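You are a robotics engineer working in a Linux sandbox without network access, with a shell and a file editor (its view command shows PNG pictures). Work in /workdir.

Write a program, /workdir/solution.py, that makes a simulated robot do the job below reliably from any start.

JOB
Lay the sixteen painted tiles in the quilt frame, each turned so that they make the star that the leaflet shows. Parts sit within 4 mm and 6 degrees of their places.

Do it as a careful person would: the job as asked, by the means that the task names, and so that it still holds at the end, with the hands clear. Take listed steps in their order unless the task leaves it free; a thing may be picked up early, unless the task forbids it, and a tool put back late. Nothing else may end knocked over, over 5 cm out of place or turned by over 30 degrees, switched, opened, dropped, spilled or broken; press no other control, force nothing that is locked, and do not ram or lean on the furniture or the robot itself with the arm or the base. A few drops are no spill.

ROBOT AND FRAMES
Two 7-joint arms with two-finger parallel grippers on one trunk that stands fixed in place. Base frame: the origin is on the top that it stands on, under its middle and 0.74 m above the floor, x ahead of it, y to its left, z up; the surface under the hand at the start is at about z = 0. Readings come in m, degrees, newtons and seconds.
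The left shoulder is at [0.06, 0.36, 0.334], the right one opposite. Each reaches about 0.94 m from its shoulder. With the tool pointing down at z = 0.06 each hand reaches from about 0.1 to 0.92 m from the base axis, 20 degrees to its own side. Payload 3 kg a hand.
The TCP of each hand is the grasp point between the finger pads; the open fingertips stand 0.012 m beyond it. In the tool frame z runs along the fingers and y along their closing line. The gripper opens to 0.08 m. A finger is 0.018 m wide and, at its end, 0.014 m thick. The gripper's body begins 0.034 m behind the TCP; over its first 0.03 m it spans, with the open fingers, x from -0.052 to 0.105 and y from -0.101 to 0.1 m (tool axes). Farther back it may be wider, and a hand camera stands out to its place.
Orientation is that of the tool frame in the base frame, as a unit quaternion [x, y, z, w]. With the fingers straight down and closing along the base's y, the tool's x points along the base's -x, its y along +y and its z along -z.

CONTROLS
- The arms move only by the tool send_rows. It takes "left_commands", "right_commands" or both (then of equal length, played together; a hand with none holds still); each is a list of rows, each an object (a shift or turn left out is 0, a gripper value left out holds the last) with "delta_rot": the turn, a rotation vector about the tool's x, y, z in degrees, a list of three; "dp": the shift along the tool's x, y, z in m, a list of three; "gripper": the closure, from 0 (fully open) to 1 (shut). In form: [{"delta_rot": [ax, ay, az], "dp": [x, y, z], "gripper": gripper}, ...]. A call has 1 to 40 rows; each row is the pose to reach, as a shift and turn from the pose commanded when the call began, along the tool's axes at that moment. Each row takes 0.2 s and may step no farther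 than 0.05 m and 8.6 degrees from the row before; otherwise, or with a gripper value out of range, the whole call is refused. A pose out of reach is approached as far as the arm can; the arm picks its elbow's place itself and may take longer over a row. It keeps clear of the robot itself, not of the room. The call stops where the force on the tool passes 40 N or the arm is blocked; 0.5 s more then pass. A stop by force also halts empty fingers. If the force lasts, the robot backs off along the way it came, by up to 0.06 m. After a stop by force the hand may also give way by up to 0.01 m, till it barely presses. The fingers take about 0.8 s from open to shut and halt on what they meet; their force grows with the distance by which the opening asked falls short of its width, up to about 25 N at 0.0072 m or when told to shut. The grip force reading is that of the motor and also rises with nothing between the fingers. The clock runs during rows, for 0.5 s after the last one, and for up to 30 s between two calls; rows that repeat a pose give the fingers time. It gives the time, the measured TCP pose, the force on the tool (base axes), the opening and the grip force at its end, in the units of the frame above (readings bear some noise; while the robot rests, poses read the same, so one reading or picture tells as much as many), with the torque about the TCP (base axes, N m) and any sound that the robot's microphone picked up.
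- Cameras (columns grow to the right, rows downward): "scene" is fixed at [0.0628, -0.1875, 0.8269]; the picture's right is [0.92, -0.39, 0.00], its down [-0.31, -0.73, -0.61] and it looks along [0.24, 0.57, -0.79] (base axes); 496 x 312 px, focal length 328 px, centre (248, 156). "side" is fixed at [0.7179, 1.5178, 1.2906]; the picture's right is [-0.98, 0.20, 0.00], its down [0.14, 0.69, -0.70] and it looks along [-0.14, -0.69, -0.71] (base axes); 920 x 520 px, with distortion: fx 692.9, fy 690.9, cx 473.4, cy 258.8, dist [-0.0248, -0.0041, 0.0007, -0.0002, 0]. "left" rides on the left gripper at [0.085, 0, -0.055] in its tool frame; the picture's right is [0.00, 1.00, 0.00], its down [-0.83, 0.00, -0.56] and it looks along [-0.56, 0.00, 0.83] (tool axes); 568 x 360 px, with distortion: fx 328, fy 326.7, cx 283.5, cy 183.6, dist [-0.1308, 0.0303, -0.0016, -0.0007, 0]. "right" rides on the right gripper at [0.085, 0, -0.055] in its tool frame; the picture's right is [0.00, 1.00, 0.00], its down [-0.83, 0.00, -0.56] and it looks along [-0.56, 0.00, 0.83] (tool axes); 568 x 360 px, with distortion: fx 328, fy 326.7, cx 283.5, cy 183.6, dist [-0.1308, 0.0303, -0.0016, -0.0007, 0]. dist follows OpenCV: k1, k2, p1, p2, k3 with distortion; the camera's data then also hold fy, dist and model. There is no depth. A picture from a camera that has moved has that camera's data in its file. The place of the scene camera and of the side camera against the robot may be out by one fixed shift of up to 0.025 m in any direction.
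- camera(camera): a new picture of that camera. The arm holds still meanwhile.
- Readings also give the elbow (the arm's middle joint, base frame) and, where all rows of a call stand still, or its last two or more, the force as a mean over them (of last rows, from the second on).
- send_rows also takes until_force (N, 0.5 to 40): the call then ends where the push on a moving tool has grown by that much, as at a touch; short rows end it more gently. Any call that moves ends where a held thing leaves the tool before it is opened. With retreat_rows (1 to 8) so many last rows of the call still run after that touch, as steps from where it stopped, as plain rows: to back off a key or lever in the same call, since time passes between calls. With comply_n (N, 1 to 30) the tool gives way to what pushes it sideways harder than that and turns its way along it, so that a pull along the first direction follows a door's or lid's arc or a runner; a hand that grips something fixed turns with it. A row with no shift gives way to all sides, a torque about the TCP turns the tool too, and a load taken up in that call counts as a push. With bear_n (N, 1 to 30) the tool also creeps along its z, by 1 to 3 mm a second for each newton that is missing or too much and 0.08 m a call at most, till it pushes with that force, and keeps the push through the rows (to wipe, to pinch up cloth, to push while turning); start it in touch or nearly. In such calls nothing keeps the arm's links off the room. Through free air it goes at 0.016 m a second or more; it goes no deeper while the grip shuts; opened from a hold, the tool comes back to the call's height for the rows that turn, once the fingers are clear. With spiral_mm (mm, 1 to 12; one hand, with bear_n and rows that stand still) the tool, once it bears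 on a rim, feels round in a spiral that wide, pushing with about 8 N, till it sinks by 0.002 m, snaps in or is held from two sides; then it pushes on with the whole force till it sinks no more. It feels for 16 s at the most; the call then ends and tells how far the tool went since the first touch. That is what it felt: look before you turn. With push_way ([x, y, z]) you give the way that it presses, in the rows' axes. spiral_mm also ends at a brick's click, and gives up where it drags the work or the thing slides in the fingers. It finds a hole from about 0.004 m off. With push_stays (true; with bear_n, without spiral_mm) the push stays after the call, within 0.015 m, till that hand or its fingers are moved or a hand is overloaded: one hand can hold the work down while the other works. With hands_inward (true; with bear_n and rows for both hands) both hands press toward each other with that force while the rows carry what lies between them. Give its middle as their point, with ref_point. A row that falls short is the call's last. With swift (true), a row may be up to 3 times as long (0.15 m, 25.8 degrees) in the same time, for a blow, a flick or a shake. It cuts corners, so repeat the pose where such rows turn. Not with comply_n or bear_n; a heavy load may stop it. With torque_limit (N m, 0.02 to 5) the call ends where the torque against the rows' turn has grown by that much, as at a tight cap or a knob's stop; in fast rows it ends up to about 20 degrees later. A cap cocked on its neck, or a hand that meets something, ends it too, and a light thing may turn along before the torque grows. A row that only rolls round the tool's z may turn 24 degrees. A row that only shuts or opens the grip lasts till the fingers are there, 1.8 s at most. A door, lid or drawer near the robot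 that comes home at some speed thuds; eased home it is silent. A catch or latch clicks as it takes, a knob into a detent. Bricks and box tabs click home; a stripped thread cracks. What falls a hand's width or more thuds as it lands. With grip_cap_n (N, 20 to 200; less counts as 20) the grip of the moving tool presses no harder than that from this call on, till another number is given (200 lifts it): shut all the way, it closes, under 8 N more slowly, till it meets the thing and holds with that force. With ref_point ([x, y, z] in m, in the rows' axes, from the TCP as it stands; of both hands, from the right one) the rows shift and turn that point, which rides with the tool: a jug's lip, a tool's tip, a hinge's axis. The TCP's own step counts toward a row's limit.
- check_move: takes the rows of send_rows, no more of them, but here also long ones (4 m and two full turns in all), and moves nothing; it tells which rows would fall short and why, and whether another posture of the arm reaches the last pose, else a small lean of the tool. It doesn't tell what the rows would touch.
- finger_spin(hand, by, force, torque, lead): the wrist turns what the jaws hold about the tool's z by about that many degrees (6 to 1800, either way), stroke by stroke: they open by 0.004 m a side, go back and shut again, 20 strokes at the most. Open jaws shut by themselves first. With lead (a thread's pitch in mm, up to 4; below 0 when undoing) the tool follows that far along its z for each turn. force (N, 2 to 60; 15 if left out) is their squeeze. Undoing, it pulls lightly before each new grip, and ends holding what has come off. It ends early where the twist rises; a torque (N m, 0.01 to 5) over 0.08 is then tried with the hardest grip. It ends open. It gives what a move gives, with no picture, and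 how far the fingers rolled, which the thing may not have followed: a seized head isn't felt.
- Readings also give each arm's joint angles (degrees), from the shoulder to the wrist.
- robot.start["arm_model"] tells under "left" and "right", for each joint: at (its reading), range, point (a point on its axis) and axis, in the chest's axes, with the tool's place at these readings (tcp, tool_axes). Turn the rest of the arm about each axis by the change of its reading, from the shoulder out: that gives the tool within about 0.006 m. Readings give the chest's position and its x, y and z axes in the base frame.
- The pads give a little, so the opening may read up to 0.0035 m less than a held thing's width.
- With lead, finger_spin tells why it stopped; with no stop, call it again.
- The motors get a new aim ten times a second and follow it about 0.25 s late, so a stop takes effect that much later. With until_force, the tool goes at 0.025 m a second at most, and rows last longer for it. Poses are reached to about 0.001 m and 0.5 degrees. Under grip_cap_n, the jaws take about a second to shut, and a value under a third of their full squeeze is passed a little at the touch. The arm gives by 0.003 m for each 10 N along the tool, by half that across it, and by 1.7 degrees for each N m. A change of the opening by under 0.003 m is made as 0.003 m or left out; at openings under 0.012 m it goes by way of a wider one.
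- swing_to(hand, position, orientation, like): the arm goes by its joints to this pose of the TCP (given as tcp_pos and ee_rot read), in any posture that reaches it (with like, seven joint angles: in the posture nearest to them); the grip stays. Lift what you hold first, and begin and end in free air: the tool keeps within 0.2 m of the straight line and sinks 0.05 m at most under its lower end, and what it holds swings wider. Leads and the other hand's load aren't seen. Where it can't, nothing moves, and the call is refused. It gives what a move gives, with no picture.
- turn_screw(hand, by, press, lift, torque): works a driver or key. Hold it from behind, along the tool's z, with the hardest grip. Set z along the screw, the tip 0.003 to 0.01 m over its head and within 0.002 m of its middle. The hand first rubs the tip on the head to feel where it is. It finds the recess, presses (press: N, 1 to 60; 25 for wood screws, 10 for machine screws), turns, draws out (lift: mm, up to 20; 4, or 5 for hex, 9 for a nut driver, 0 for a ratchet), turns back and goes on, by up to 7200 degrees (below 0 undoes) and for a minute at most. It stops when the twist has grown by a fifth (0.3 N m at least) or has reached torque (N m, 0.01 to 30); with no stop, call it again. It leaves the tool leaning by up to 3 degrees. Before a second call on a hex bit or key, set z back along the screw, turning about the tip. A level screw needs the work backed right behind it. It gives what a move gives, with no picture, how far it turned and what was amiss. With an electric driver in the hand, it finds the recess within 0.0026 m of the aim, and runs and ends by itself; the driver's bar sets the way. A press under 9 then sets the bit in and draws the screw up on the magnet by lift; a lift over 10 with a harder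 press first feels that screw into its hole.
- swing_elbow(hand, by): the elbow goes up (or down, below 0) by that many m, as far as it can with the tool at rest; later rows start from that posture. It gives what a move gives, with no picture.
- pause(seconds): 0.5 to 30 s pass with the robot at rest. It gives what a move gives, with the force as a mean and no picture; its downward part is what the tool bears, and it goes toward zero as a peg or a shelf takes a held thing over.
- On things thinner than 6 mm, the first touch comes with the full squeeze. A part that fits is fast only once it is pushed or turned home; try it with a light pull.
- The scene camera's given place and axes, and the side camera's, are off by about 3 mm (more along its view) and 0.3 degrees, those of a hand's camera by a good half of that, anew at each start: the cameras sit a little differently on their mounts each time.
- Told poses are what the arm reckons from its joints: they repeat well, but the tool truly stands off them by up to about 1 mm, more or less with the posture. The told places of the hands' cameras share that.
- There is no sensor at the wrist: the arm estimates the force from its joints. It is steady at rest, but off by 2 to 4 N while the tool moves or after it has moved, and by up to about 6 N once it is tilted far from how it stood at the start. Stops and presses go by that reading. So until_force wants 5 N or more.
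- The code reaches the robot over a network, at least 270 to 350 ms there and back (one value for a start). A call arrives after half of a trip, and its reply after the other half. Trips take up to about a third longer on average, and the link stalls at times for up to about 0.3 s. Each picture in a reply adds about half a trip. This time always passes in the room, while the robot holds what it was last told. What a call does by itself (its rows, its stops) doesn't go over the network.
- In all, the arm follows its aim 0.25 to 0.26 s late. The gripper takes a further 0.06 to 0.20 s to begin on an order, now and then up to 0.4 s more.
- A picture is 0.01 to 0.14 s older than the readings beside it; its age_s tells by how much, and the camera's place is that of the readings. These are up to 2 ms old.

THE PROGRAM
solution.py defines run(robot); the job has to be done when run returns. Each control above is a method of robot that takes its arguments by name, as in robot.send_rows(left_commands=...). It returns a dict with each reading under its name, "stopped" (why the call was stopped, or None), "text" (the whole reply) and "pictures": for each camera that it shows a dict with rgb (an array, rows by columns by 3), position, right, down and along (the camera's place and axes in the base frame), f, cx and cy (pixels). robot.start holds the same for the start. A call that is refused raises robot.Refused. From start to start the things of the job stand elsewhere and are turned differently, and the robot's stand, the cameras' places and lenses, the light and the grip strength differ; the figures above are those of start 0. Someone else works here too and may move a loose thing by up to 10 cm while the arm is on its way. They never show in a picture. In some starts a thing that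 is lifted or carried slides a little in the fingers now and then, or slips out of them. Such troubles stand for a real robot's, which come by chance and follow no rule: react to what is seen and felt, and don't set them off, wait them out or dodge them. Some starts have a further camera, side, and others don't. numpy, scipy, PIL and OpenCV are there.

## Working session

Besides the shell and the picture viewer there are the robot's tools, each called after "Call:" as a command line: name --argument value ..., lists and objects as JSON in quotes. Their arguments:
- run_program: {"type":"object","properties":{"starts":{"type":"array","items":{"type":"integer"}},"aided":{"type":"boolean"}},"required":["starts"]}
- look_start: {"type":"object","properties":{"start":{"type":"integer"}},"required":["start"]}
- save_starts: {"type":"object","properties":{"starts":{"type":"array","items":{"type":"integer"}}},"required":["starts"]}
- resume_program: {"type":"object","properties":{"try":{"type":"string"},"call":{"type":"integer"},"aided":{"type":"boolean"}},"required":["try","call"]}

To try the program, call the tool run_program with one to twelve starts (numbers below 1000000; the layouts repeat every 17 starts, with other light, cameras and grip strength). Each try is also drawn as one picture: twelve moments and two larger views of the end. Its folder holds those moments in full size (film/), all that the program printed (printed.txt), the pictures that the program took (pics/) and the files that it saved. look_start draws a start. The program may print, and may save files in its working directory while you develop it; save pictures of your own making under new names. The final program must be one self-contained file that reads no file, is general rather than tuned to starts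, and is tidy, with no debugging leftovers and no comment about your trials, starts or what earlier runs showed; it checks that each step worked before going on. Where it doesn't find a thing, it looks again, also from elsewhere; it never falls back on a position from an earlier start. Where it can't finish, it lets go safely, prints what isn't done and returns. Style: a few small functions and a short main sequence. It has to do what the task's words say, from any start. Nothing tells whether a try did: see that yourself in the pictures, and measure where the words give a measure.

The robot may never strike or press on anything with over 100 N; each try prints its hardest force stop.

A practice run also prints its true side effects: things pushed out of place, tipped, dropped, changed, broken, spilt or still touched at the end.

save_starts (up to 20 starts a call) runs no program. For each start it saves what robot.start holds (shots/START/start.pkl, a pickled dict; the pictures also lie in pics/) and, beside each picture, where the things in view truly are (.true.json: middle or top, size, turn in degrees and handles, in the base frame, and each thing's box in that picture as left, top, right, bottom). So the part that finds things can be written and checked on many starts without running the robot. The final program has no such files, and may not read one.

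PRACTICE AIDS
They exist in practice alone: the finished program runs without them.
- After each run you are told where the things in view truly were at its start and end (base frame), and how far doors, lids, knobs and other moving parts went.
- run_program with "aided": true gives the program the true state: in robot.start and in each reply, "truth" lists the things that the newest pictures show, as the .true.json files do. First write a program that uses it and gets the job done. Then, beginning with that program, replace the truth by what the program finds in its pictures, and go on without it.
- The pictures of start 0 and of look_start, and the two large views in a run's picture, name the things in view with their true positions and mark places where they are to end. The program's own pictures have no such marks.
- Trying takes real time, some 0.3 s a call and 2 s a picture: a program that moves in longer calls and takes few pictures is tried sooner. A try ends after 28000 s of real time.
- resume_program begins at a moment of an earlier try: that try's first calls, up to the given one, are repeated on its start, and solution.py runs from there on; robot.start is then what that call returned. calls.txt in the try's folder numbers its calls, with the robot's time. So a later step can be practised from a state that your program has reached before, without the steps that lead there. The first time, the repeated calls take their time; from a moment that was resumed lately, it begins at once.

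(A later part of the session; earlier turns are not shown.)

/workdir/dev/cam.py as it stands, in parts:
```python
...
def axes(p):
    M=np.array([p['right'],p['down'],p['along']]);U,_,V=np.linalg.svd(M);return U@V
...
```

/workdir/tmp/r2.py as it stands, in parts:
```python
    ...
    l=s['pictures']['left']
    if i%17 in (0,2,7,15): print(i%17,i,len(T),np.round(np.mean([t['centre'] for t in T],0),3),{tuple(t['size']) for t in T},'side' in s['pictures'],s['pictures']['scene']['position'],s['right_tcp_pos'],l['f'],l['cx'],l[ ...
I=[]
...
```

View /workdir/tmp/a.png

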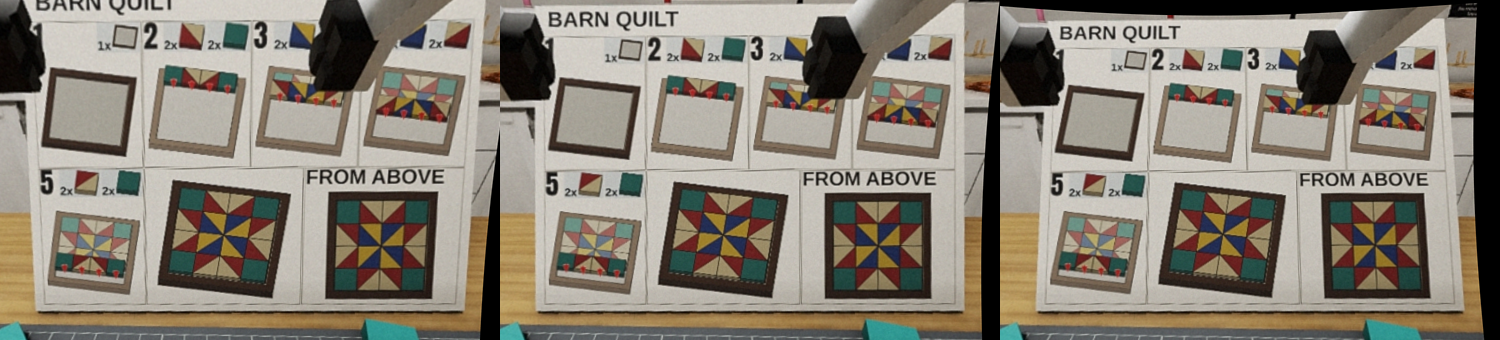

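```bash
cd /workdir; mkdir -p src; cat > src/a_geom.py <<'E'
"""Lay sixteen painted tiles in the quilt frame, row by row, so that they make the leaflet's star.

Poses are 4 x 4 matrices in the base frame, with z up when the thing lies level.
  tile:    origin in the middle of its top; its dark colour fills the (+x, +y) corner
  frame:   origin in the middle of its rim's top; x points to the leaflet
  leaflet: origin in the middle of its foot; x points away from the reader
  hand:    origin at the TCP; z points up the fingers, which close along y; the camera looks along +x
"""
from dataclasses import dataclass
from itertools import product

import cv2
import numpy as np
from scipy.optimize import least_squares
from scipy.spatial.transform import Rotation

DEG = np.pi / 180
SIDE, THICK, PITCH = 0.040, 0.016, 0.0407
MAT, FLOOR, RIM, RIM_IN, RIM_OUT = 0.008, 0.020, 0.032, 0.082, 0.097
LAID = FLOOR + THICK
SHEET_HALF, SHEET_LONG, SHEET_SLOPE = 0.214, 0.305, 60 * DEG
TIP = 0.012
HUES = {"red": (-3, 11), "blue": (222, 18), "teal": (174, 20)}

# The leaflet's star, from its far left corner on: each tile's colour and its quarter turns in the frame.
STAR = [("teal", 0), ("red", 1), ("red", 2), ("teal", 0),
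        ("red", 3), ("blue", 1), ("blue", 0), ("red", 0),
        ("red", 2), ("blue", 2), ("blue", 3), ("red", 1),
        ("teal", 0), ("red", 0), ("red", 3), ("teal", 0)]


class Trouble(Exception):
    """A step did not work."""


# ---------------------------------------------------------------- poses

def poses(values):
    """Poses from rows of x, y, z, yaw and the two parts of the tilt."""
    values = np.atleast_2d(values)
    tilt = Rotation.from_rotvec(np.c_[values[:, 4:], np.zeros(len(values))])
    result = np.tile(np.eye(4), (len(values), 1, 1))
    result[:, :3, :3] = (tilt * Rotation.from_rotvec(values[:, 3:4] * [0, 0, 1])).as_matrix()
    result[:, :3, 3] = values[:, :3]
    return result


def pose(x=0.0, y=0.0, z=0.0, yaw=0.0, roll=0.0, lean=0.0):
    return poses([x, y, z, yaw, roll, lean])[0]


def values_of(at):
    axis = np.cross([0, 0, 1], at[:3, 2])
    tilt = axis / max(np.linalg.norm(axis), 1e-9) * tilt_of(at)
    level = Rotation.from_rotvec(-tilt).apply(at[:3, 0])
    return np.r_[at[:3, 3], np.arctan2(level[1], level[0]), tilt[:2]]


def from_axes(position, axes):
    at = np.eye(4)
    at[:3, :3], at[:3, 3] = Rotation.from_matrix(np.transpose(axes)).as_matrix(), position
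    return at


def tilt_of(at):
    return np.arccos(np.clip(at[2, 2], -1, 1))


def apply(at, points):
    """Points (n x 3) as seen from outside one pose or each of many."""
    return points @ np.swapaxes(at[..., :3, :3], -1, -2) + at[..., None, :3, 3]


def relative(origin, at):
    return np.linalg.inv(origin) @ at


def apart(a, b):
    return np.linalg.norm(a[:2, 3] - b[:2, 3])


def wrap(angle, period=2 * np.pi):
    return (angle + period / 2) % period - period / 2


def grid(*axes):
    return np.stack(np.meshgrid(*axes, indexing="ij"), -1).reshape(-1, len(axes)).astype(float)


def outline(half, count):
    """Points along the sides of a square, and the outward direction at each."""
    outward = np.repeat([[1.0, 0, 0], [0, 1, 0], [-1, 0, 0], [0, -1, 0]], count, axis=0)
    along = np.tile(np.linspace(-half, half, count + 2)[1:-1], 4)
    return half * outward + along[:, None] * np.cross([0, 0, 1], outward), outward

E
cat > src/b_view.py <<'E'

# ---------------------------------------------------------------- seeing

class View:
    """A hand camera's picture, with the part that the fingers hide left out."""

    def __init__(self, picture, arm):
        self.picture = picture
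        self.told = from_axes(picture["position"], [picture[k] for k in ("right", "down", "along")])
        self.camera = self.told @ arm.mount_error
        self.hand = self.told @ np.linalg.inv(arm.mount)
        self.rgb = cv2.GaussianBlur(np.float32(picture["rgb"]) / 255, (0, 0), 0.7)
        self.open = np.ones(self.rgb.shape[:2], bool)
        for finger in fingers(arm.width):
            for part in (finger[finger[:, 2] < 0.012], finger[finger[:, 2] > 0.005]):
                self.open &= ~self.cover(apply(self.hand, part), 5)

    def project(self, points, camera=None):
        camera, p = self.camera if camera is None else camera, self.picture
        local = (points - camera[:3, 3]) @ camera[:3, :3]
        x, y = (np.clip(local[..., k] / np.maximum(local[..., 2], 1e-3), -3, 3) for k in (0, 1))
        k1, k2, p1, p2, k3 = p.get("dist", np.zeros(5))
        r = np.minimum(x * x + y * y, 2)
        bend = 1 + r * (k1 + r * (k2 + r * k3)) + 2 * (p1 * y + p2 * x)
        return np.stack([p["cx"] + p["f"] * (x * bend + p2 * r),
                         p["cy"] + p.get("fy", p["f"]) * (y * bend + p1 * r)], -1)

    def locate(self, pixel, z):
        """The point at height z that shows at a pixel."""
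        p = self.picture
        lens = np.array([[p["f"], 0, p["cx"]], [0, p.get("fy", p["f"]), p["cy"]], [0, 0, 1]])
        x, y = cv2.undistortPoints(np.float64([[pixel]]), lens, np.float64(p.get("dist", np.zeros(5))))[0, 0]
        ray = self.camera[:3, :3] @ [x, y, 1]
        return self.camera[:3, 3] + ray * (z - self.camera[2, 3]) / min(ray[2], -1e-3)

    def read(self, pixels, image=None):
        """The image's values at pixels, and which of these are in sight."""
        image = self.rgb if image is None else image
        size = np.array(self.open.shape[::-1])
        whole = np.clip(np.rint(pixels), 0, size - 1).astype(int)
        within = (np.abs(whole - pixels) < 0.6).all(-1)
        return image[whole[..., 1], whole[..., 0]], within & self.open[whole[..., 1], whole[..., 0]]

    def cover(self, points, margin):
        """The pixels that a convex body hides."""
        mask = np.zeros(self.open.shape, np.uint8)
        hull = cv2.convexHull(np.int32(np.rint(self.project(points))))
        cv2.fillConvexPoly(mask, hull, 1)
        cv2.polylines(mask, [hull], True, 1, 2 * margin + 1)
        return mask > 0

    def pixel_size(self, at):
        return np.linalg.norm(at[:3, 3] - self.camera[:3, 3]) / self.picture["f"]

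    def likeness(self, hue, width, least_saturation=0.33):
        """For each pixel, from 0 to 1, how well it has a hue."""
        h, s, v = cv2.split(cv2.cvtColor(cv2.GaussianBlur(self.rgb, (0, 0), 0.7), cv2.COLOR_RGB2HSV))
        return (ramp(width - np.abs(wrap(h - hue, 360)), 6) * ramp(s - least_saturation, 0.15)
                * ramp(s * v - 0.04, 0.03))


def ramp(value, width):
    return np.clip(0.5 + value / width, 0, 1)


def best_pose(score, seeds, spread, rounds=7):
    """The pose that scores best, and its score, by a random search that narrows round the best seeds."""
    chance, values = np.random.default_rng(0), np.atleast_2d(seeds)
    for k in range(rounds + 1):
        marks = np.concatenate([score(poses(part)) for part in np.array_split(values, len(values) // 4000 + 1)])
        best = values[np.argsort(-marks)[:12]]
        brood = np.repeat(best, 300 // len(best), axis=0)
        values = np.vstack([best, brood + chance.normal(size=brood.shape) * spread * 0.7 ** k])
    return poses(best[0])[0], marks.max()


def find_edges(view, at, marks, length, reach, departure):
    """Across each mark of an outline, find where the picture's colour departs from that on the inside.

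    Gives the marks that were found, their pixels and the picture's direction across the edge."""
    points, outward = marks
    middle = view.project(apply(at, points))
    along = view.project(apply(at, points + np.cross([0, 0, 1], outward) * length / 2)) - middle
    across = along[:, ::-1] * [1, -1] / np.maximum(np.linalg.norm(along, axis=1, keepdims=True), 1e-6)
    span = ((view.project(apply(at, points + outward * reach)) - middle) * across).sum(1)
    offsets = np.copysign(np.abs(span) + 2.5, span)[:, None] * np.linspace(-1, 1, 41)
    pixels = (middle[:, None, None] + offsets[:, :, None, None] * across[:, None, None]
              + np.linspace(-1, 1, 15)[:, None] * along[:, None, None])
    colours = cv2.remap(view.rgb, np.float32(pixels.reshape(-1, 15, 2)), None, cv2.INTER_LINEAR)
    levels = departure(colours.reshape(len(points), 41, 15, 3).mean(2))
    slope = np.gradient(levels, axis=1)
    peak = offsets[np.arange(len(points)), slope.argmax(1)]
    near = np.abs(offsets - peak[:, None]) < 2.5
    weight = np.maximum(slope - 0.4 * slope.max(1, keepdims=True), 0) * near + 1e-12
    shift = (weight * offsets).sum(1) / weight.sum(1)
    good = view.read(pixels)[1].all((1, 2)) & ((slope * near).sum(1) > 0.03) & (np.abs(peak) < np.abs(span) + 1.5)
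    return points[good], (middle + shift[:, None] * across)[good], across[good]


def misfit(view, at, edges, camera=None):
    points, pixels, across = edges
    return ((view.project(apply(at, points), camera) - pixels) * across).sum(1)


def solve(errors, count):
    """The numbers, in units of their own doubt, that bring the errors (in pixels) down; outliers count little."""
    def cost(x):
        e = errors(x) / 0.4
        return np.r_[np.sign(e) * np.sqrt(2 * np.log1p(e * e / 2)), x]
    return least_squares(cost, np.zeros(count), method="lm", diff_step=None, max_nfev=300).x


def rim_edges(view, frame, reach):
    return find_edges(view, frame, outline(RIM_OUT, 9), 0.018, reach, lambda rgb: rgb[..., 2] - rgb[..., 0])


def frame_score(view):
    """A function that tells how much poses look like a brown rim with something else within and around."""
    brown = view.likeness(20, 12, 0.22)
    points, outward = outline((RIM_IN + RIM_OUT) / 2, 7)

    def score(at):
        (rim, a), (inner, b), (outer, c) = (view.read(view.project(apply(at, points + outward * shift)), brown)
                                            for shift in (0, -0.015, 0.015))
        return (rim * (1 - inner) * (1 - outer) * (a & b & c)).mean(-1)
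    return score


def fit_frame(view, frame, reaches=(0.006, 0.003, 0.001)):
    """The frame's pose fitted to its rim's outer edge, and how many marks on each side bear it out."""
    def shifted(x):
        return frame @ pose(x[0] * 0.005, x[1] * 0.005, 0, x[2] * 3 * DEG)
    for reach in reaches:
        edges = rim_edges(view, frame, reach)
        frame = shifted(solve(lambda x: misfit(view, shifted(x), edges), 3))
    agreed = edges[0][np.abs(misfit(view, frame, edges)) < 1.5]
    return frame, (np.abs(agreed[:, :2]) > RIM_OUT - 1e-4).sum(0)


def find_frame(view, near, radius):
    """The frame's pose, turned the least from the pose near which it is sought, or None."""
    x, y, _, yaw = values_of(near)[:4]
    steps = np.arange(-radius, radius + 1e-6, 0.01)
    seeds = grid(x + steps, y + steps, [RIM], yaw + np.arange(-45, 45, 7.5) * DEG, [0], [0])
    frame, mark = best_pose(frame_score(view), seeds, [0.004, 0.004, 0, 3 * DEG, 0, 0], 3)
    frame, support = fit_frame(view, frame)
    return frame if mark > 0.25 and support.min() >= 4 and support.sum() >= 12 else None


def on_sheet(points):
    """Points of the leaflet, given to the right of and up from the middle of its foot."""
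    return np.c_[points[:, 1] * np.cos(SHEET_SLOPE), -points[:, 0], points[:, 1] * np.sin(SHEET_SLOPE)]


def find_leaflet(view, frame):
    """The leaflet's pose, found by where its pictures stand on the white, or None."""
    spots = grid(np.arange(-0.204, 0.21, 0.017), np.arange(0.008, 0.24, 0.02))
    ink = np.zeros(len(spots))
    for right, up, half, shade in [(-0.020, 0.070, 0.053, 1), (0.128, 0.064, 0.053, 1), (-0.156, 0.058, 0.04, 0.5),
                                   (-0.156, 0.190, 0.04, 0.4), (-0.053, 0.195, 0.04, 0.3),
                                   (0.048, 0.195, 0.04, 0.4), (0.146, 0.193, 0.04, 0.5)]:
        ink += shade * ramp(half - np.abs(spots - [right, up]).max(1), 0.02)
    dark = -cv2.GaussianBlur(np.log(view.rgb.min(2) + 0.1), (0, 0), 4)

    def score(at):
        shown, seen = view.read(view.project(apply(at, on_sheet(spots))), dark)
        count = seen.sum(1, keepdims=True) + 1e-9
        a, b = ((v - (v * seen).sum(1, keepdims=True) / count) * seen for v in (shown, ink))
        return (a * b).sum(1) / np.sqrt((a * a).sum(1) * (b * b).sum(1) + 1e-9) * (seen.mean(1) > 0.5)
    seeds = grid(np.arange(0.1, 0.36, 0.02), np.arange(-0.24, 0.25, 0.02), [-RIM], np.arange(-30, 31, 6) * DEG, [0], [0])
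    offset, mark = best_pose(lambda at: score(frame @ at), seeds, [0.008, 0.008, 0, 3 * DEG, 0, 0], 5)
    print('leaflet', mark, values_of(offset))  # DEBUG
    return frame @ offset if mark > 0.7 else None

E
cat > src/d_arm.py <<'E'

# ---------------------------------------------------------------- moving

def fingers(width):
    """Points on the two fingers, in the hand's axes."""
    levels = [(-TIP, 0.009, 0.0, 0.014), (0.0, 0.009, 0.0, 0.015), (0.009, 0.009, 0.0, 0.016), (0.036, 0.011, 0.012, 0.028)]
    finger = np.vstack([grid(np.linspace(-half, half, 4), width / 2 + np.linspace(inner, outer, 3), [z])
                        for z, half, inner, outer in levels])
    return finger, finger * [1, -1, 1]


class Arm:
    """One arm: its latest readings, its moves and its camera."""

    def __init__(self, robot, name):
        self.robot, self.name, self.reply = robot, name, robot.start
        model, picture = robot.start["arm_model"][name], robot.start["pictures"][name]
        self.side = 1 if name == "left" else -1
        self.foot = pose(*np.add(robot.start["chest position"], model["point"][0])[:2])
        hand = from_axes(self.read("tcp_pos"), np.array(model["tool_axes"]) * [[-1], [1], [-1]])
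        self.mount = relative(hand, from_axes(picture["position"], [picture[k] for k in ("right", "down", "along")]))
        self.mount_error, self.calibrated = np.eye(4), False

    def read(self, what):
        return self.reply[f"{self.name}_{what}"]

    @property
    def width(self):
        return self.read("gripper_width")

    @property
    def at(self):
        return from_axes(self.read("tcp_pos"), (Rotation.from_quat(self.read("ee_rot")).as_matrix() * [-1, 1, -1]).T)

    def twist(self, at):
        """How far the wrist's last joint is from the middle of its range at a pose."""
        x, y = at[:2, 3] - self.foot[:2, 3]
        return wrap(values_of(at)[3] - np.arctan2(y, x) + self.side * 45 * DEG)

    def path(self, stops, step=0.04):
        """Poses a row apart from here through the stops, turning the way that the wrist allows."""
        result = []
        for start, end in zip([self.at] + stops, stops):
            a, b = values_of(start), values_of(end)
            spin = self.twist(end) - self.twist(start)
            b[3] = a[3] + spin + wrap(b[3] - a[3] - spin)
            count = int(max(np.linalg.norm((b - a)[:3]) / step, np.abs(b - a)[3:].sum() / (8 * DEG))) + 1
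            shares = np.ones(1) if count == 1 else np.r_[0.3, 0.7, np.ones(count - 2), 0.7, 0.3]
            result += list(poses(a + np.outer(np.cumsum(shares) / count, b - a)))
        return result

    def rows(self, path):
        rows, before, flip = [], np.zeros(3), np.array([-1, 1, -1])
        for step in relative(self.at, np.array(path)):
            turn = Rotation.from_matrix(step[:3, :3]).as_rotvec(degrees=True)
            if np.linalg.norm(turn - before) > 180:
                turn *= 1 - 360 / np.linalg.norm(turn)
            rows.append({"dp": (step[:3, 3] * flip).tolist(), "delta_rot": (turn * flip).tolist()})
            before = turn
        return {f"{self.name}_commands": rows}

    def reaches(self, stops):
        path = self.path(stops)
        reply = self.robot.check_move(**self.rows(path[::-(len(path) // 40 + 1)][::-1]))
        if "would fall short" in reply["text"]: log('   ', reply["text"])  # DEBUG
        return f"{self.name} hand would fall short" not in reply

    def go(self, *stops, step=0.04, **options):
        """Move through the stops and come to rest; tells whether nothing stopped the arm."""
        path = self.path(list(stops), step)
        path += path[-1:] * 2
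        for first in range(0, len(path), 40):
            self.reply = self.robot.send_rows(**self.rows(path[first:first + 40]), **options)
            log('  go', self.name, fmt(stops[-1]), 'err', np.round((self.at[:3,3]-stops[-1][:3,3])*1000,1), self.read('force'), self.read('joint angles'), self.width, self.reply['clock'], self.reply['stopped'] or '', [l for l in self.reply['text'].split('\n') if 'sound' in l or 'heard' in l] or '')  # DEBUG
            if self.reply["stopped"]:
                return False
        return True

    def settle(self, goal):
        """Make up for what the arm stands off a pose that it was sent to."""
        for _ in range(3):
            if np.linalg.norm((self.at - goal)[:3, 3]) > 0.0005:
                self.go(goal)

    def grip(self, width):
        self.reply = self.robot.send_rows(**{f"{self.name}_commands": [{"gripper": 1 - width / 0.08}]})
        log('  grip', self.name, width, self.width, self.read('force'))  # DEBUG

    def look(self):
        return record(self)  # DEBUG
        return View(self.robot.camera(camera=self.name)["pictures"][self.name], self)

E
cat > src/dbg.py <<'E'
import pickle, sys, time  # DEBUG
np.set_printoptions(suppress=True, linewidth=250, precision=4)  # DEBUG
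_F = []; _SHOTS = []  # DEBUG
def log(*a):  # DEBUG
    if not _F: _F.append(open('log.txt', 'w'))  # DEBUG
    print(*a, file=_F[0], flush=True)  # DEBUG
def fmt(at):  # DEBUG
    return 'None' if at is None else '(%.1f %.1f %.1f | %.1f %.1f %.1f)' % tuple(values_of(at) * [1000, 1000, 1000, 1 / DEG, 1 / DEG, 1 / DEG])  # DEBUG
def record(arm):  # DEBUG
    r = arm.robot.camera(camera=arm.name); p = r["pictures"][arm.name]  # DEBUG
    tag = sys._getframe(2).f_code.co_name + '<' + sys._getframe(3).f_code.co_name  # DEBUG
    _SHOTS.append(1); log('  look', len(_SHOTS) - 1, tag)  # DEBUG
    with open('shots.pkl', 'ab') as f: pickle.dump(dict(pic={**p, 'rgb': cv2.imencode('.png', p['rgb'])[1]}, name=arm.name, mount=arm.mount, mount_error=arm.mount_error, width=arm.width, truth=r.get('truth'), tag=tag), f)  # DEBUG
    return View(p, arm)  # DEBUG
E
cat > dev/e3.py <<'E'
def run(robot):
    L,R=Arm(robot,'left'),Arm(robot,'right')
    for a in (R,L):
        v=values_of(a.at); a.go(pose(v[0],v[1],.36))
    R.go(pose(.38,-.30,.36))
    L.go(pose(.38,.36,.36)); v=L.look()
    t=time.time(); frame=find_frame(v,pose(.5,.36,0,-45*DEG),.25); log(fmt(frame),time.time()-t)
    L.go(frame@pose(0,0,.29,lean=-15*DEG)); v=L.look()
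    t=time.time(); leaf=find_leaflet(v,frame); log(fmt(leaf),time.time()-t)
    for y in (135,90,-90,-135):
        L.go(frame@pose(0,0,.25,y*DEG)); L.look()
    for y in (-90,0,90):
        L.go(frame@pose(0,0,.17,y*DEG)@pose(-.02)); L.look()
    L.go(frame@pose(0.02,0,.13,0,lean=25*DEG)); L.look()
    L.go(frame@pose(0.03,0,.08,0)); L.look()
    L.grip(.052)
    rng=np.random.default_rng(int(abs(L.mount[0,3])*1e7))
    T=[t for t in robot.start['truth']]
    T.sort(key=lambda t:t['centre'][1]+t['centre'][0])
    for t in T:
        at=pose(*t['centre'][:2],.08,t['yaw']*DEG)
        if not .29<apart(at,L.foot)<.75 or relative(leaf,at)[0,3]>-.09 or apart(at,pose())<.2: continue
        c=[at@pose(yaw=k*90*DEG) for k in rng.permutation(4)]
        c=[g for g in c if abs(L.twist(g))<140*DEG]
        for g in c:
            if L.reaches([g]): L.go(g); L.look(); break
            hub=frame@pose(-.02,0,.06)
            if L.reaches([hub,g]): L.go(hub,g); L.look(); break
    L.go(pose(z=.1)@L.at,frame@pose(0,0,.2)); L.go(pose(.3,.65,.25,45*DEG))
    st=[pose(.3,0.0,.36,45*DEG),frame@pose(-.03,-.12,.2,90*DEG)]
    if R.reaches(st):
        R.go(*st); R.look()
        for g in (frame@pose(-.06,-.09,.14,50*DEG),frame@pose(0.02,-.1,.14,120*DEG),pose(.28,.25,.2,100*DEG),pose(.25,.15,.2,140*DEG)):
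            if R.reaches([g]): R.go(g); R.look()
E
cat src/a_geom.py src/dbg.py src/b_view.py src/d_arm.py > dev/lib.py; cat dev/lib.py dev/e3.py > solution.py
cat > tmp/t.py <<'E'
import sys; sys.path.insert(0,'dev')
from lib import *
class Rb: pass
rb=Rb(); rb.start=pickle.load(open('shots/0/start.pkl','rb'))
L=Arm(rb,'left'); print(L.mount, fmt(L.at))
S=pickle.load(open('runs/002_start0/shots.pkl','rb'))
for k in (0,4,5,6,8):
    v=View(S[k]['pic'],L);t=time.time();f=find_frame(v,pose(.5,.36,0,-45*DEG),.25);print(fmt(f),time.time()-t)
for k in (0,1):
    v=View(S[k]['pic'],L);t=time.time();print(fmt(find_leaflet(v,f)),time.time()-t)
im=v.rgb.copy();im[~v.open]=im[~v.open]*.6+[.4,0,0];cv2.imwrite('tmp/a.png',im[200:,:,::-1]*255)
E
python3 tmp/t.py
```

```text
[[ 0.0005  0.8269  0.5624 -0.0848]
 [ 1.     -0.0007  0.0002 -0.0011]
 [ 0.0006  0.5624 -0.8269  0.0561]
 [ 0.      0.      0.      1.    ]] (469.2 513.1 287.2 | 0.2 -0.0 0.2)
(440.0 335.6 32.0 | -44.8 0.0 0.0) 0.28282880783081055
(441.4 338.1 32.0 | -44.8 0.0 0.0) 0.2686631679534912
(440.8 334.6 32.0 | -44.8 0.0 0.0) 0.29126882553100586
(442.4 335.1 32.0 | -44.8 0.0 0.0) 0.2835819721221924
(440.5 336.8 32.0 | -46.2 0.0 0.0) 0.30884838104248047
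leaflet 0.9042077062860806 [ 0.1786 -0.0321 -0.032   0.0186  0.      0.    ]
(541.0 185.8 0.0 | -45.1 0.0 0.0) 0.22272515296936035
leaflet 0.8699543543043041 [ 0.1839 -0.0327 -0.032   0.0079  0.      0.    ]
(544.2 181.5 0.0 | -45.7 0.0 0.0) 0.14004087448120117[ WARN:0@2.208] global loadsave.cpp:1063 imwrite_ Unsupported depth image for selected encoder is fallbacked to CV_8U.
```

View /workdir/tmp/a.png

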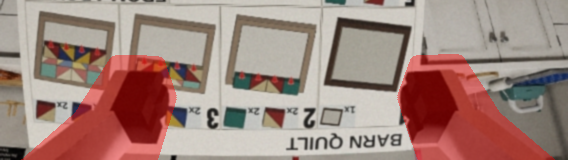

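Call:
run_program --starts '[2,3,7,11,12,15]' --aided true

```text
start 2: the program ran to its end; ended at 130 s after 67 calls; force stops 0; side effects: none; picture: runs/005_start2/film.png
truly, at the start (base frame, m): quilt tile middle [0.75, 0.476, 0.016], turned 105.0 degrees; quilt tile middle [0.22, 0.272, 0.013], turned -139.0 degrees; quilt tile middle [0.415, 0.145, 0.016], turned -155.0 degrees; quilt tile middle [0.375, 0.089, 0.016], turned 12.0 degrees; quilt tile middle [0.663, 0.489, 0.016], turned -135.0 degrees; quilt tile middle [0.441, 0.272, 0.016], turned 121.0 degrees; quilt tile middle [0.628, 0.674, 0.015], turned -23.0 degrees; quilt tile middle [0.878, 0.507, 0.016], turned 27.0 degrees; quilt tile middle [0.336, 0.4, 0.013], turned 162.0 degrees; quilt tile middle [0.791, 0.659, 0.016], turned 39.0 degrees; quilt tile middle [0.286, 0.135, 0.016], turned -157.0 degrees; quilt tile middle [0.704, 0.749, 0.015], turned -153.0 degrees; quilt tile middle [0.52, 0.167, 0.016], turned 42.0 degrees; quilt tile middle [0.827, 0.582, 0.016], turned 8.0 degrees; quilt tile middle [0.489, 0.554, 0.013], turned 111.0 degrees; quilt tile middle [0.237, 0.376, 0.008], turned 98.0 degrees
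truly, at the end (base frame, m): quilt tile middle [0.75, 0.476, 0.016], turned 105.0 degrees; quilt tile middle [0.22, 0.272, 0.013], turned -139.0 degrees; quilt tile middle [0.415, 0.145, 0.016], turned -155.0 degrees; quilt tile middle [0.375, 0.089, 0.016], turned 12.0 degrees; quilt tile middle [0.663, 0.489, 0.016], turned -135.0 degrees; quilt tile middle [0.441, 0.272, 0.016], turned 121.0 degrees; quilt tile middle [0.628, 0.674, 0.015], turned -23.0 degrees; quilt tile middle [0.878, 0.507, 0.016], turned 27.0 degrees; quilt tile middle [0.336, 0.4, 0.013], turned 162.0 degrees; quilt tile middle [0.791, 0.659, 0.016], turned 39.0 degrees; quilt tile middle [0.286, 0.135, 0.016], turned -157.0 degrees; quilt tile middle [0.704, 0.749, 0.015], turned -153.0 degrees; quilt tile middle [0.52, 0.167, 0.016], turned 42.0 degrees; quilt tile middle [0.827, 0.582, 0.016], turned 8.0 degrees; quilt tile middle [0.489, 0.554, 0.013], turned 111.0 degrees; quilt tile middle [0.237, 0.376, 0.008], turned 98.0 degrees
leaflet 0.8990445385995112 [ 0.1794 -0.0054 -0.032  -0.0046  0.      0.    ]

start 3: the program ran to its end; ended at 144 s after 73 calls; force stops 0; side effects: none; picture: runs/005_start3/film.png
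truly, at the start (base frame, m): quilt tile middle [0.597, 0.297, 0.016], turned 156.0 degrees; quilt tile middle [0.186, 0.234, 0.014], turned -62.0 degrees; quilt tile middle [0.148, -0.048, 0.016], turned 104.0 degrees; quilt tile middle [0.213, 0.086, 0.016], turned 96.0 degrees; quilt tile middle [0.522, 0.348, 0.016], turned -135.0 degrees; quilt tile middle [0.272, 0.121, 0.016], turned 39.0 degrees; quilt tile middle [0.573, 0.539, 0.016], turned 133.0 degrees; quilt tile middle [0.721, 0.431, 0.016], turned 21.0 degrees; quilt tile middle [0.108, 0.083, 0.016], turned 48.0 degrees; quilt tile middle [0.663, 0.324, 0.016], turned -110.0 degrees; quilt tile middle [0.321, -0.071, 0.015], turned -120.0 degrees; quilt tile middle [0.4, 0.452, 0.014], turned -2.0 degrees; quilt tile middle [0.319, 0.039, 0.016], turned -117.0 degrees; quilt tile middle [0.68, 0.501, 0.015], turned 9.0 degrees; quilt tile middle [0.339, 0.583, 0.008], turned -72.0 degrees; quilt tile middle [0.06, 0.194, 0.008], turned -1.0 degrees
truly, at the end (base frame, m): quilt tile middle [0.597, 0.297, 0.016], turned 156.0 degrees; quilt tile middle [0.186, 0.234, 0.014], turned -62.0 degrees; quilt tile middle [0.148, -0.048, 0.016], turned 104.0 degrees; quilt tile middle [0.213, 0.086, 0.016], turned 96.0 degrees; quilt tile middle [0.522, 0.348, 0.016], turned -135.0 degrees; quilt tile middle [0.272, 0.121, 0.016], turned 39.0 degrees; quilt tile middle [0.573, 0.539, 0.016], turned 133.0 degrees; quilt tile middle [0.721, 0.431, 0.016], turned 21.0 degrees; quilt tile middle [0.108, 0.083, 0.016], turned 48.0 degrees; quilt tile middle [0.663, 0.324, 0.016], turned -110.0 degrees; quilt tile middle [0.321, -0.071, 0.015], turned -120.0 degrees; quilt tile middle [0.4, 0.452, 0.014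], turned -2.0 degrees; quilt tile middle [0.319, 0.039, 0.016], turned -117.0 degrees; quilt tile middle [0.68, 0.501, 0.015], turned 9.0 degrees; quilt tile middle [0.339, 0.583, 0.008], turned -72.0 degrees; quilt tile middle [0.06, 0.194, 0.008], turned -1.0 degrees
leaflet 0.8835279192228717 [ 0.1768  0.0033 -0.032  -0.0367  0.      0.    ]

start 7: the program ran to its end; ended at 110 s after 61 calls; force stops 0; side effects: none; picture: runs/005_start7/film.png
truly, at the start (base frame, m): quilt tile middle [0.602, 0.426, 0.016], turned 149.0 degrees; quilt tile middle [0.245, 0.541, 0.008], turned -139.0 degrees; quilt tile middle [0.321, 0.07, 0.015], turned -30.0 degrees; quilt tile middle [0.267, 0.115, 0.016], turned -129.0 degrees; quilt tile middle [0.51, 0.463, 0.016], turned -99.0 degrees; quilt tile middle [0.281, 0.229, 0.016], turned -30.0 degrees; quilt tile middle [0.534, 0.736, 0.013], turned -147.0 degrees; quilt tile middle [0.659, 0.682, 0.013], turned -173.0 degrees; quilt tile middle [0.176, 0.422, 0.008], turned -29.0 degrees; quilt tile middle [0.728, 0.54, 0.016], turned -3.0 degrees; quilt tile middle [0.207, 0.189, 0.016], turned 46.0 degrees; quilt tile middle [0.427, 0.625, 0.013], turned -159.0 degrees; quilt tile middle [0.344, 0.132, 0.016], turned 57.0 degrees; quilt tile middle [0.605, 0.639, 0.016], turned 72.0 degrees; quilt tile middle [0.493, 0.559, 0.016], turned -48.0 degrees; quilt tile middle [0.183, 0.268, 0.016], turned -53.0 degrees
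truly, at the end (base frame, m): quilt tile middle [0.602, 0.426, 0.016], turned 149.0 degrees; quilt tile middle [0.245, 0.541, 0.008], turned -139.0 degrees; quilt tile middle [0.321, 0.07, 0.015], turned -30.0 degrees; quilt tile middle [0.267, 0.115, 0.016], turned -129.0 degrees; quilt tile middle [0.51, 0.463, 0.016], turned -99.0 degrees; quilt tile middle [0.281, 0.229, 0.016], turned -30.0 degrees; quilt tile middle [0.534, 0.736, 0.013], turned -147.0 degrees; quilt tile middle [0.728, 0.693, 0.008], turned -166.0 degrees; quilt tile middle [0.176, 0.422, 0.008], turned -29.0 degrees; quilt tile middle [0.728, 0.54, 0.016], turned -3.0 degrees; quilt tile middle [0.207, 0.189, 0.016], turned 46.0 degrees; quilt tile middle [0.427, 0.625, 0.013], turned -159.0 degrees; quilt tile middle [0.344, 0.132, 0.016], turned 57.0 degrees; quilt tile middle [0.605, 0.639, 0.016], turned 72.0 degrees; quilt tile middle [0.493, 0.559, 0.016], turned -48.0 degrees; quilt tile middle [0.183, 0.268, 0.016], turned -53.0 degrees
leaflet 0.8920937301251843 [ 0.1805  0.0276 -0.032  -0.0255  0.      0.    ]

start 11: the program ran to its end; ended at 123 s after 64 calls; force stops 0; side effects: none; picture: runs/005_start11/film.png
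truly, at the start (base frame, m): quilt tile middle [0.544, 0.325, 0.016], turned 135.0 degrees; quilt tile middle [0.239, 0.435, 0.008], turned -138.0 degrees; quilt tile middle [0.14, -0.048, 0.015], turned 75.0 degrees; quilt tile middle [0.144, 0.05, 0.016], turned 159.0 degrees; quilt tile middle [0.497, 0.387, 0.016], turned 96.0 degrees; quilt tile middle [0.283, 0.093, 0.016], turned -137.0 degrees; quilt tile middle [0.513, 0.584, 0.016], turned 158.0 degrees; quilt tile middle [0.658, 0.35, 0.016], turned 91.0 degrees; quilt tile middle [0.129, 0.204, 0.016], turned -147.0 degrees; quilt tile middle [0.68, 0.432, 0.016], turned -67.0 degrees; quilt tile middle [0.235, -0.016, 0.016], turned -80.0 degrees; quilt tile middle [0.374, 0.478, 0.016], turned -116.0 degrees; quilt tile middle [0.52, 0.224, 0.016], turned 135.0 degrees; quilt tile middle [0.57, 0.504, 0.016], turned 68.0 degrees; quilt tile middle [0.478, 0.481, 0.016], turned 162.0 degrees; quilt tile middle [0.161, 0.267, 0.016], turned 107.0 degrees
truly, at the end (base frame, m): quilt tile middle [0.544, 0.325, 0.016], turned 135.0 degrees; quilt tile middle [0.239, 0.435, 0.008], turned -138.0 degrees; quilt tile middle [0.14, -0.048, 0.015], turned 75.0 degrees; quilt tile middle [0.144, 0.05, 0.016], turned 159.0 degrees; quilt tile middle [0.497, 0.387, 0.016], turned 96.0 degrees; quilt tile middle [0.283, 0.093, 0.016], turned -137.0 degrees; quilt tile middle [0.513, 0.584, 0.016], turned 158.0 degrees; quilt tile middle [0.658, 0.35, 0.016], turned 91.0 degrees; quilt tile middle [0.129, 0.204, 0.016], turned -147.0 degrees; quilt tile middle [0.68, 0.432, 0.016], turned -67.0 degrees; quilt tile middle [0.235, -0.016, 0.016], turned -80.0 degrees; quilt tile middle [0.374, 0.478, 0.016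], turned -116.0 degrees; quilt tile middle [0.52, 0.224, 0.016], turned 135.0 degrees; quilt tile middle [0.57, 0.504, 0.016], turned 68.0 degrees; quilt tile middle [0.478, 0.481, 0.016], turned 162.0 degrees; quilt tile middle [0.161, 0.267, 0.016], turned 107.0 degrees
leaflet 0.8799284489859756 [ 0.172   0.0215 -0.032  -0.1181  0.      0.    ]

start 12: the program ran to its end; ended at 141 s after 76 calls; force stops 0; side effects: none; picture: runs/005_start12/film.png
truly, at the start (base frame, m): quilt tile middle [0.387, 0.191, 0.016], turned 115.0 degrees; quilt tile middle [0.404, 0.432, 0.016], turned 175.0 degrees; quilt tile middle [0.35, 0.036, 0.016], turned 180.0 degrees; quilt tile middle [0.205, 0.016, 0.013], turned -143.0 degrees; quilt tile middle [0.617, 0.477, 0.016], turned 53.0 degrees; quilt tile middle [0.329, 0.152, 0.016], turned -132.0 degrees; quilt tile middle [0.53, 0.592, 0.013], turned -91.0 degrees; quilt tile middle [0.771, 0.364, 0.013], turned 169.0 degrees; quilt tile middle [0.257, 0.397, 0.008], turned 51.0 degrees; quilt tile middle [0.724, 0.57, 0.016], turned 138.0 degrees; quilt tile middle [0.281, 0.007, 0.016], turned 118.0 degrees; quilt tile middle [0.654, 0.592, 0.016], turned -163.0 degrees; quilt tile middle [0.417, 0.127, 0.016], turned 130.0 degrees; quilt tile middle [0.759, 0.508, 0.016], turned 8.0 degrees; quilt tile middle [0.471, 0.53, 0.013], turned -115.0 degrees; quilt tile middle [0.17, 0.218, 0.014], turned -139.0 degrees
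truly, at the end (base frame, m): quilt tile middle [0.312, 0.236, 0.016], turned 118.0 degrees; quilt tile middle [0.404, 0.432, 0.016], turned 175.0 degrees; quilt tile middle [0.35, 0.036, 0.016], turned 180.0 degrees; quilt tile middle [0.205, 0.016, 0.013], turned -143.0 degrees; quilt tile middle [0.617, 0.477, 0.016], turned 53.0 degrees; quilt tile middle [0.329, 0.152, 0.016], turned -132.0 degrees; quilt tile middle [0.53, 0.592, 0.013], turned -91.0 degrees; quilt tile middle [0.771, 0.364, 0.013], turned 169.0 degrees; quilt tile middle [0.257, 0.397, 0.008], turned 51.0 degrees; quilt tile middle [0.724, 0.57, 0.016], turned 138.0 degrees; quilt tile middle [0.281, 0.007, 0.016], turned 118.0 degrees; quilt tile middle [0.654, 0.592, 0.016], turned -163.0 degrees; quilt tile middle [0.417, 0.127, 0.016], turned 130.0 degrees; quilt tile middle [0.759, 0.508, 0.016], turned 8.0 degrees; quilt tile middle [0.471, 0.53, 0.013], turned -115.0 degrees; quilt tile middle [0.17, 0.218, 0.014], turned -139.0 degrees
leaflet 0.8852910302689875 [ 0.1767  0.0056 -0.032  -0.0327  0.      0.    ]

start 15: the program ran to its end; ended at 139 s after 67 calls; force stops 0; side effects: none; picture: runs/005_start15/film.png
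truly, at the start (base frame, m): quilt tile middle [0.663, 0.305, 0.016], turned 27.0 degrees; quilt tile middle [0.414, 0.484, 0.008], turned -132.0 degrees; quilt tile middle [0.287, 0.01, 0.016], turned -16.0 degrees; quilt tile middle [0.373, -0.005, 0.016], turned 81.0 degrees; quilt tile middle [0.622, 0.463, 0.016], turned -156.0 degrees; quilt tile middle [0.332, 0.151, 0.016], turned 141.0 degrees; quilt tile middle [0.502, 0.717, 0.008], turned -76.0 degrees; quilt tile middle [0.769, 0.542, 0.016], turned -137.0 degrees; quilt tile middle [0.283, 0.34, 0.013], turned -89.0 degrees; quilt tile middle [0.71, 0.395, 0.016], turned -13.0 degrees; quilt tile middle [0.202, 0.089, 0.016], turned 177.0 degrees; quilt tile middle [0.479, 0.534, 0.013], turned -19.0 degrees; quilt tile middle [0.425, 0.138, 0.016], turned -57.0 degrees; quilt tile middle [0.797, 0.438, 0.016], turned -4.0 degrees; quilt tile middle [0.566, 0.583, 0.016], turned 59.0 degrees; quilt tile middle [0.14, 0.202, 0.013], turned -16.0 degrees
truly, at the end (base frame, m): quilt tile middle [0.663, 0.305, 0.016], turned 27.0 degrees; quilt tile middle [0.414, 0.484, 0.008], turned -132.0 degrees; quilt tile middle [0.287, 0.01, 0.016], turned -16.0 degrees; quilt tile middle [0.373, -0.005, 0.016], turned 81.0 degrees; quilt tile middle [0.622, 0.463, 0.016], turned -156.0 degrees; quilt tile middle [0.332, 0.151, 0.016], turned 141.0 degrees; quilt tile middle [0.502, 0.717, 0.008], turned -76.0 degrees; quilt tile middle [0.769, 0.542, 0.016], turned -137.0 degrees; quilt tile middle [0.283, 0.34, 0.013], turned -89.0 degrees; quilt tile middle [0.71, 0.395, 0.016], turned -13.0 degrees; quilt tile middle [0.202, 0.089, 0.016], turned 177.0 degrees; quilt tile middle [0.479, 0.534, 0.013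], turned -19.0 degrees; quilt tile middle [0.425, 0.138, 0.016], turned -57.0 degrees; quilt tile middle [0.797, 0.438, 0.016], turned -4.0 degrees; quilt tile middle [0.566, 0.583, 0.016], turned 59.0 degrees; quilt tile middle [0.14, 0.202, 0.013], turned -16.0 degrees
leaflet 0.886736370101857 [ 0.1728  0.0076 -0.032  -0.0413  0.      0.    ]
```

```bash
cd /workdir; ls runs; for d in runs/00[4-9]*; do echo $d; grep -v '^  go\|^  look\|^  grip' $d/log.txt | cut -c1-230; grep stopped $d/log.txt | cut -c1-300; grep -c look $d/log.txt; done
```

```text
002_start0
003_start0
005_start11
005_start12
005_start15
005_start2
005_start3
005_start7
runs/005_start11
(370.8 265.4 32.0 | -45.0 0.0 0.0) 0.29694080352783203
(507.7 159.0 -0.0 | -51.8 0.0 0.0) 0.17196369171142578
23
runs/005_start12
(475.1 301.5 32.0 | -44.8 0.0 0.0) 0.3047330379486084
(604.4 180.9 -0.0 | -46.7 0.0 0.0) 0.1958177089691162
27
runs/005_start15
(473.9 301.8 32.0 | -45.3 0.0 0.0) 0.270984411239624
(600.9 184.3 0.0 | -47.7 0.0 0.0) 0.1854996681213379
24
runs/005_start2
(544.1 371.8 32.0 | -45.0 0.0 0.0) 0.2540578842163086
(667.1 241.1 -0.0 | -45.3 0.0 0.0) 0.19346094131469727
24
runs/005_start3
(406.0 231.1 32.0 | -45.0 0.0 0.0) 0.2781984806060791
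(533.3 108.4 0.0 | -47.1 0.0 0.0) 0.14857006072998047
26
runs/005_start7
(406.5 373.6 32.0 | -44.9 0.0 0.0) 0.2801079750061035
(553.8 265.7 0.0 | -46.4 0.0 0.0) 0.2008051872253418
22
```

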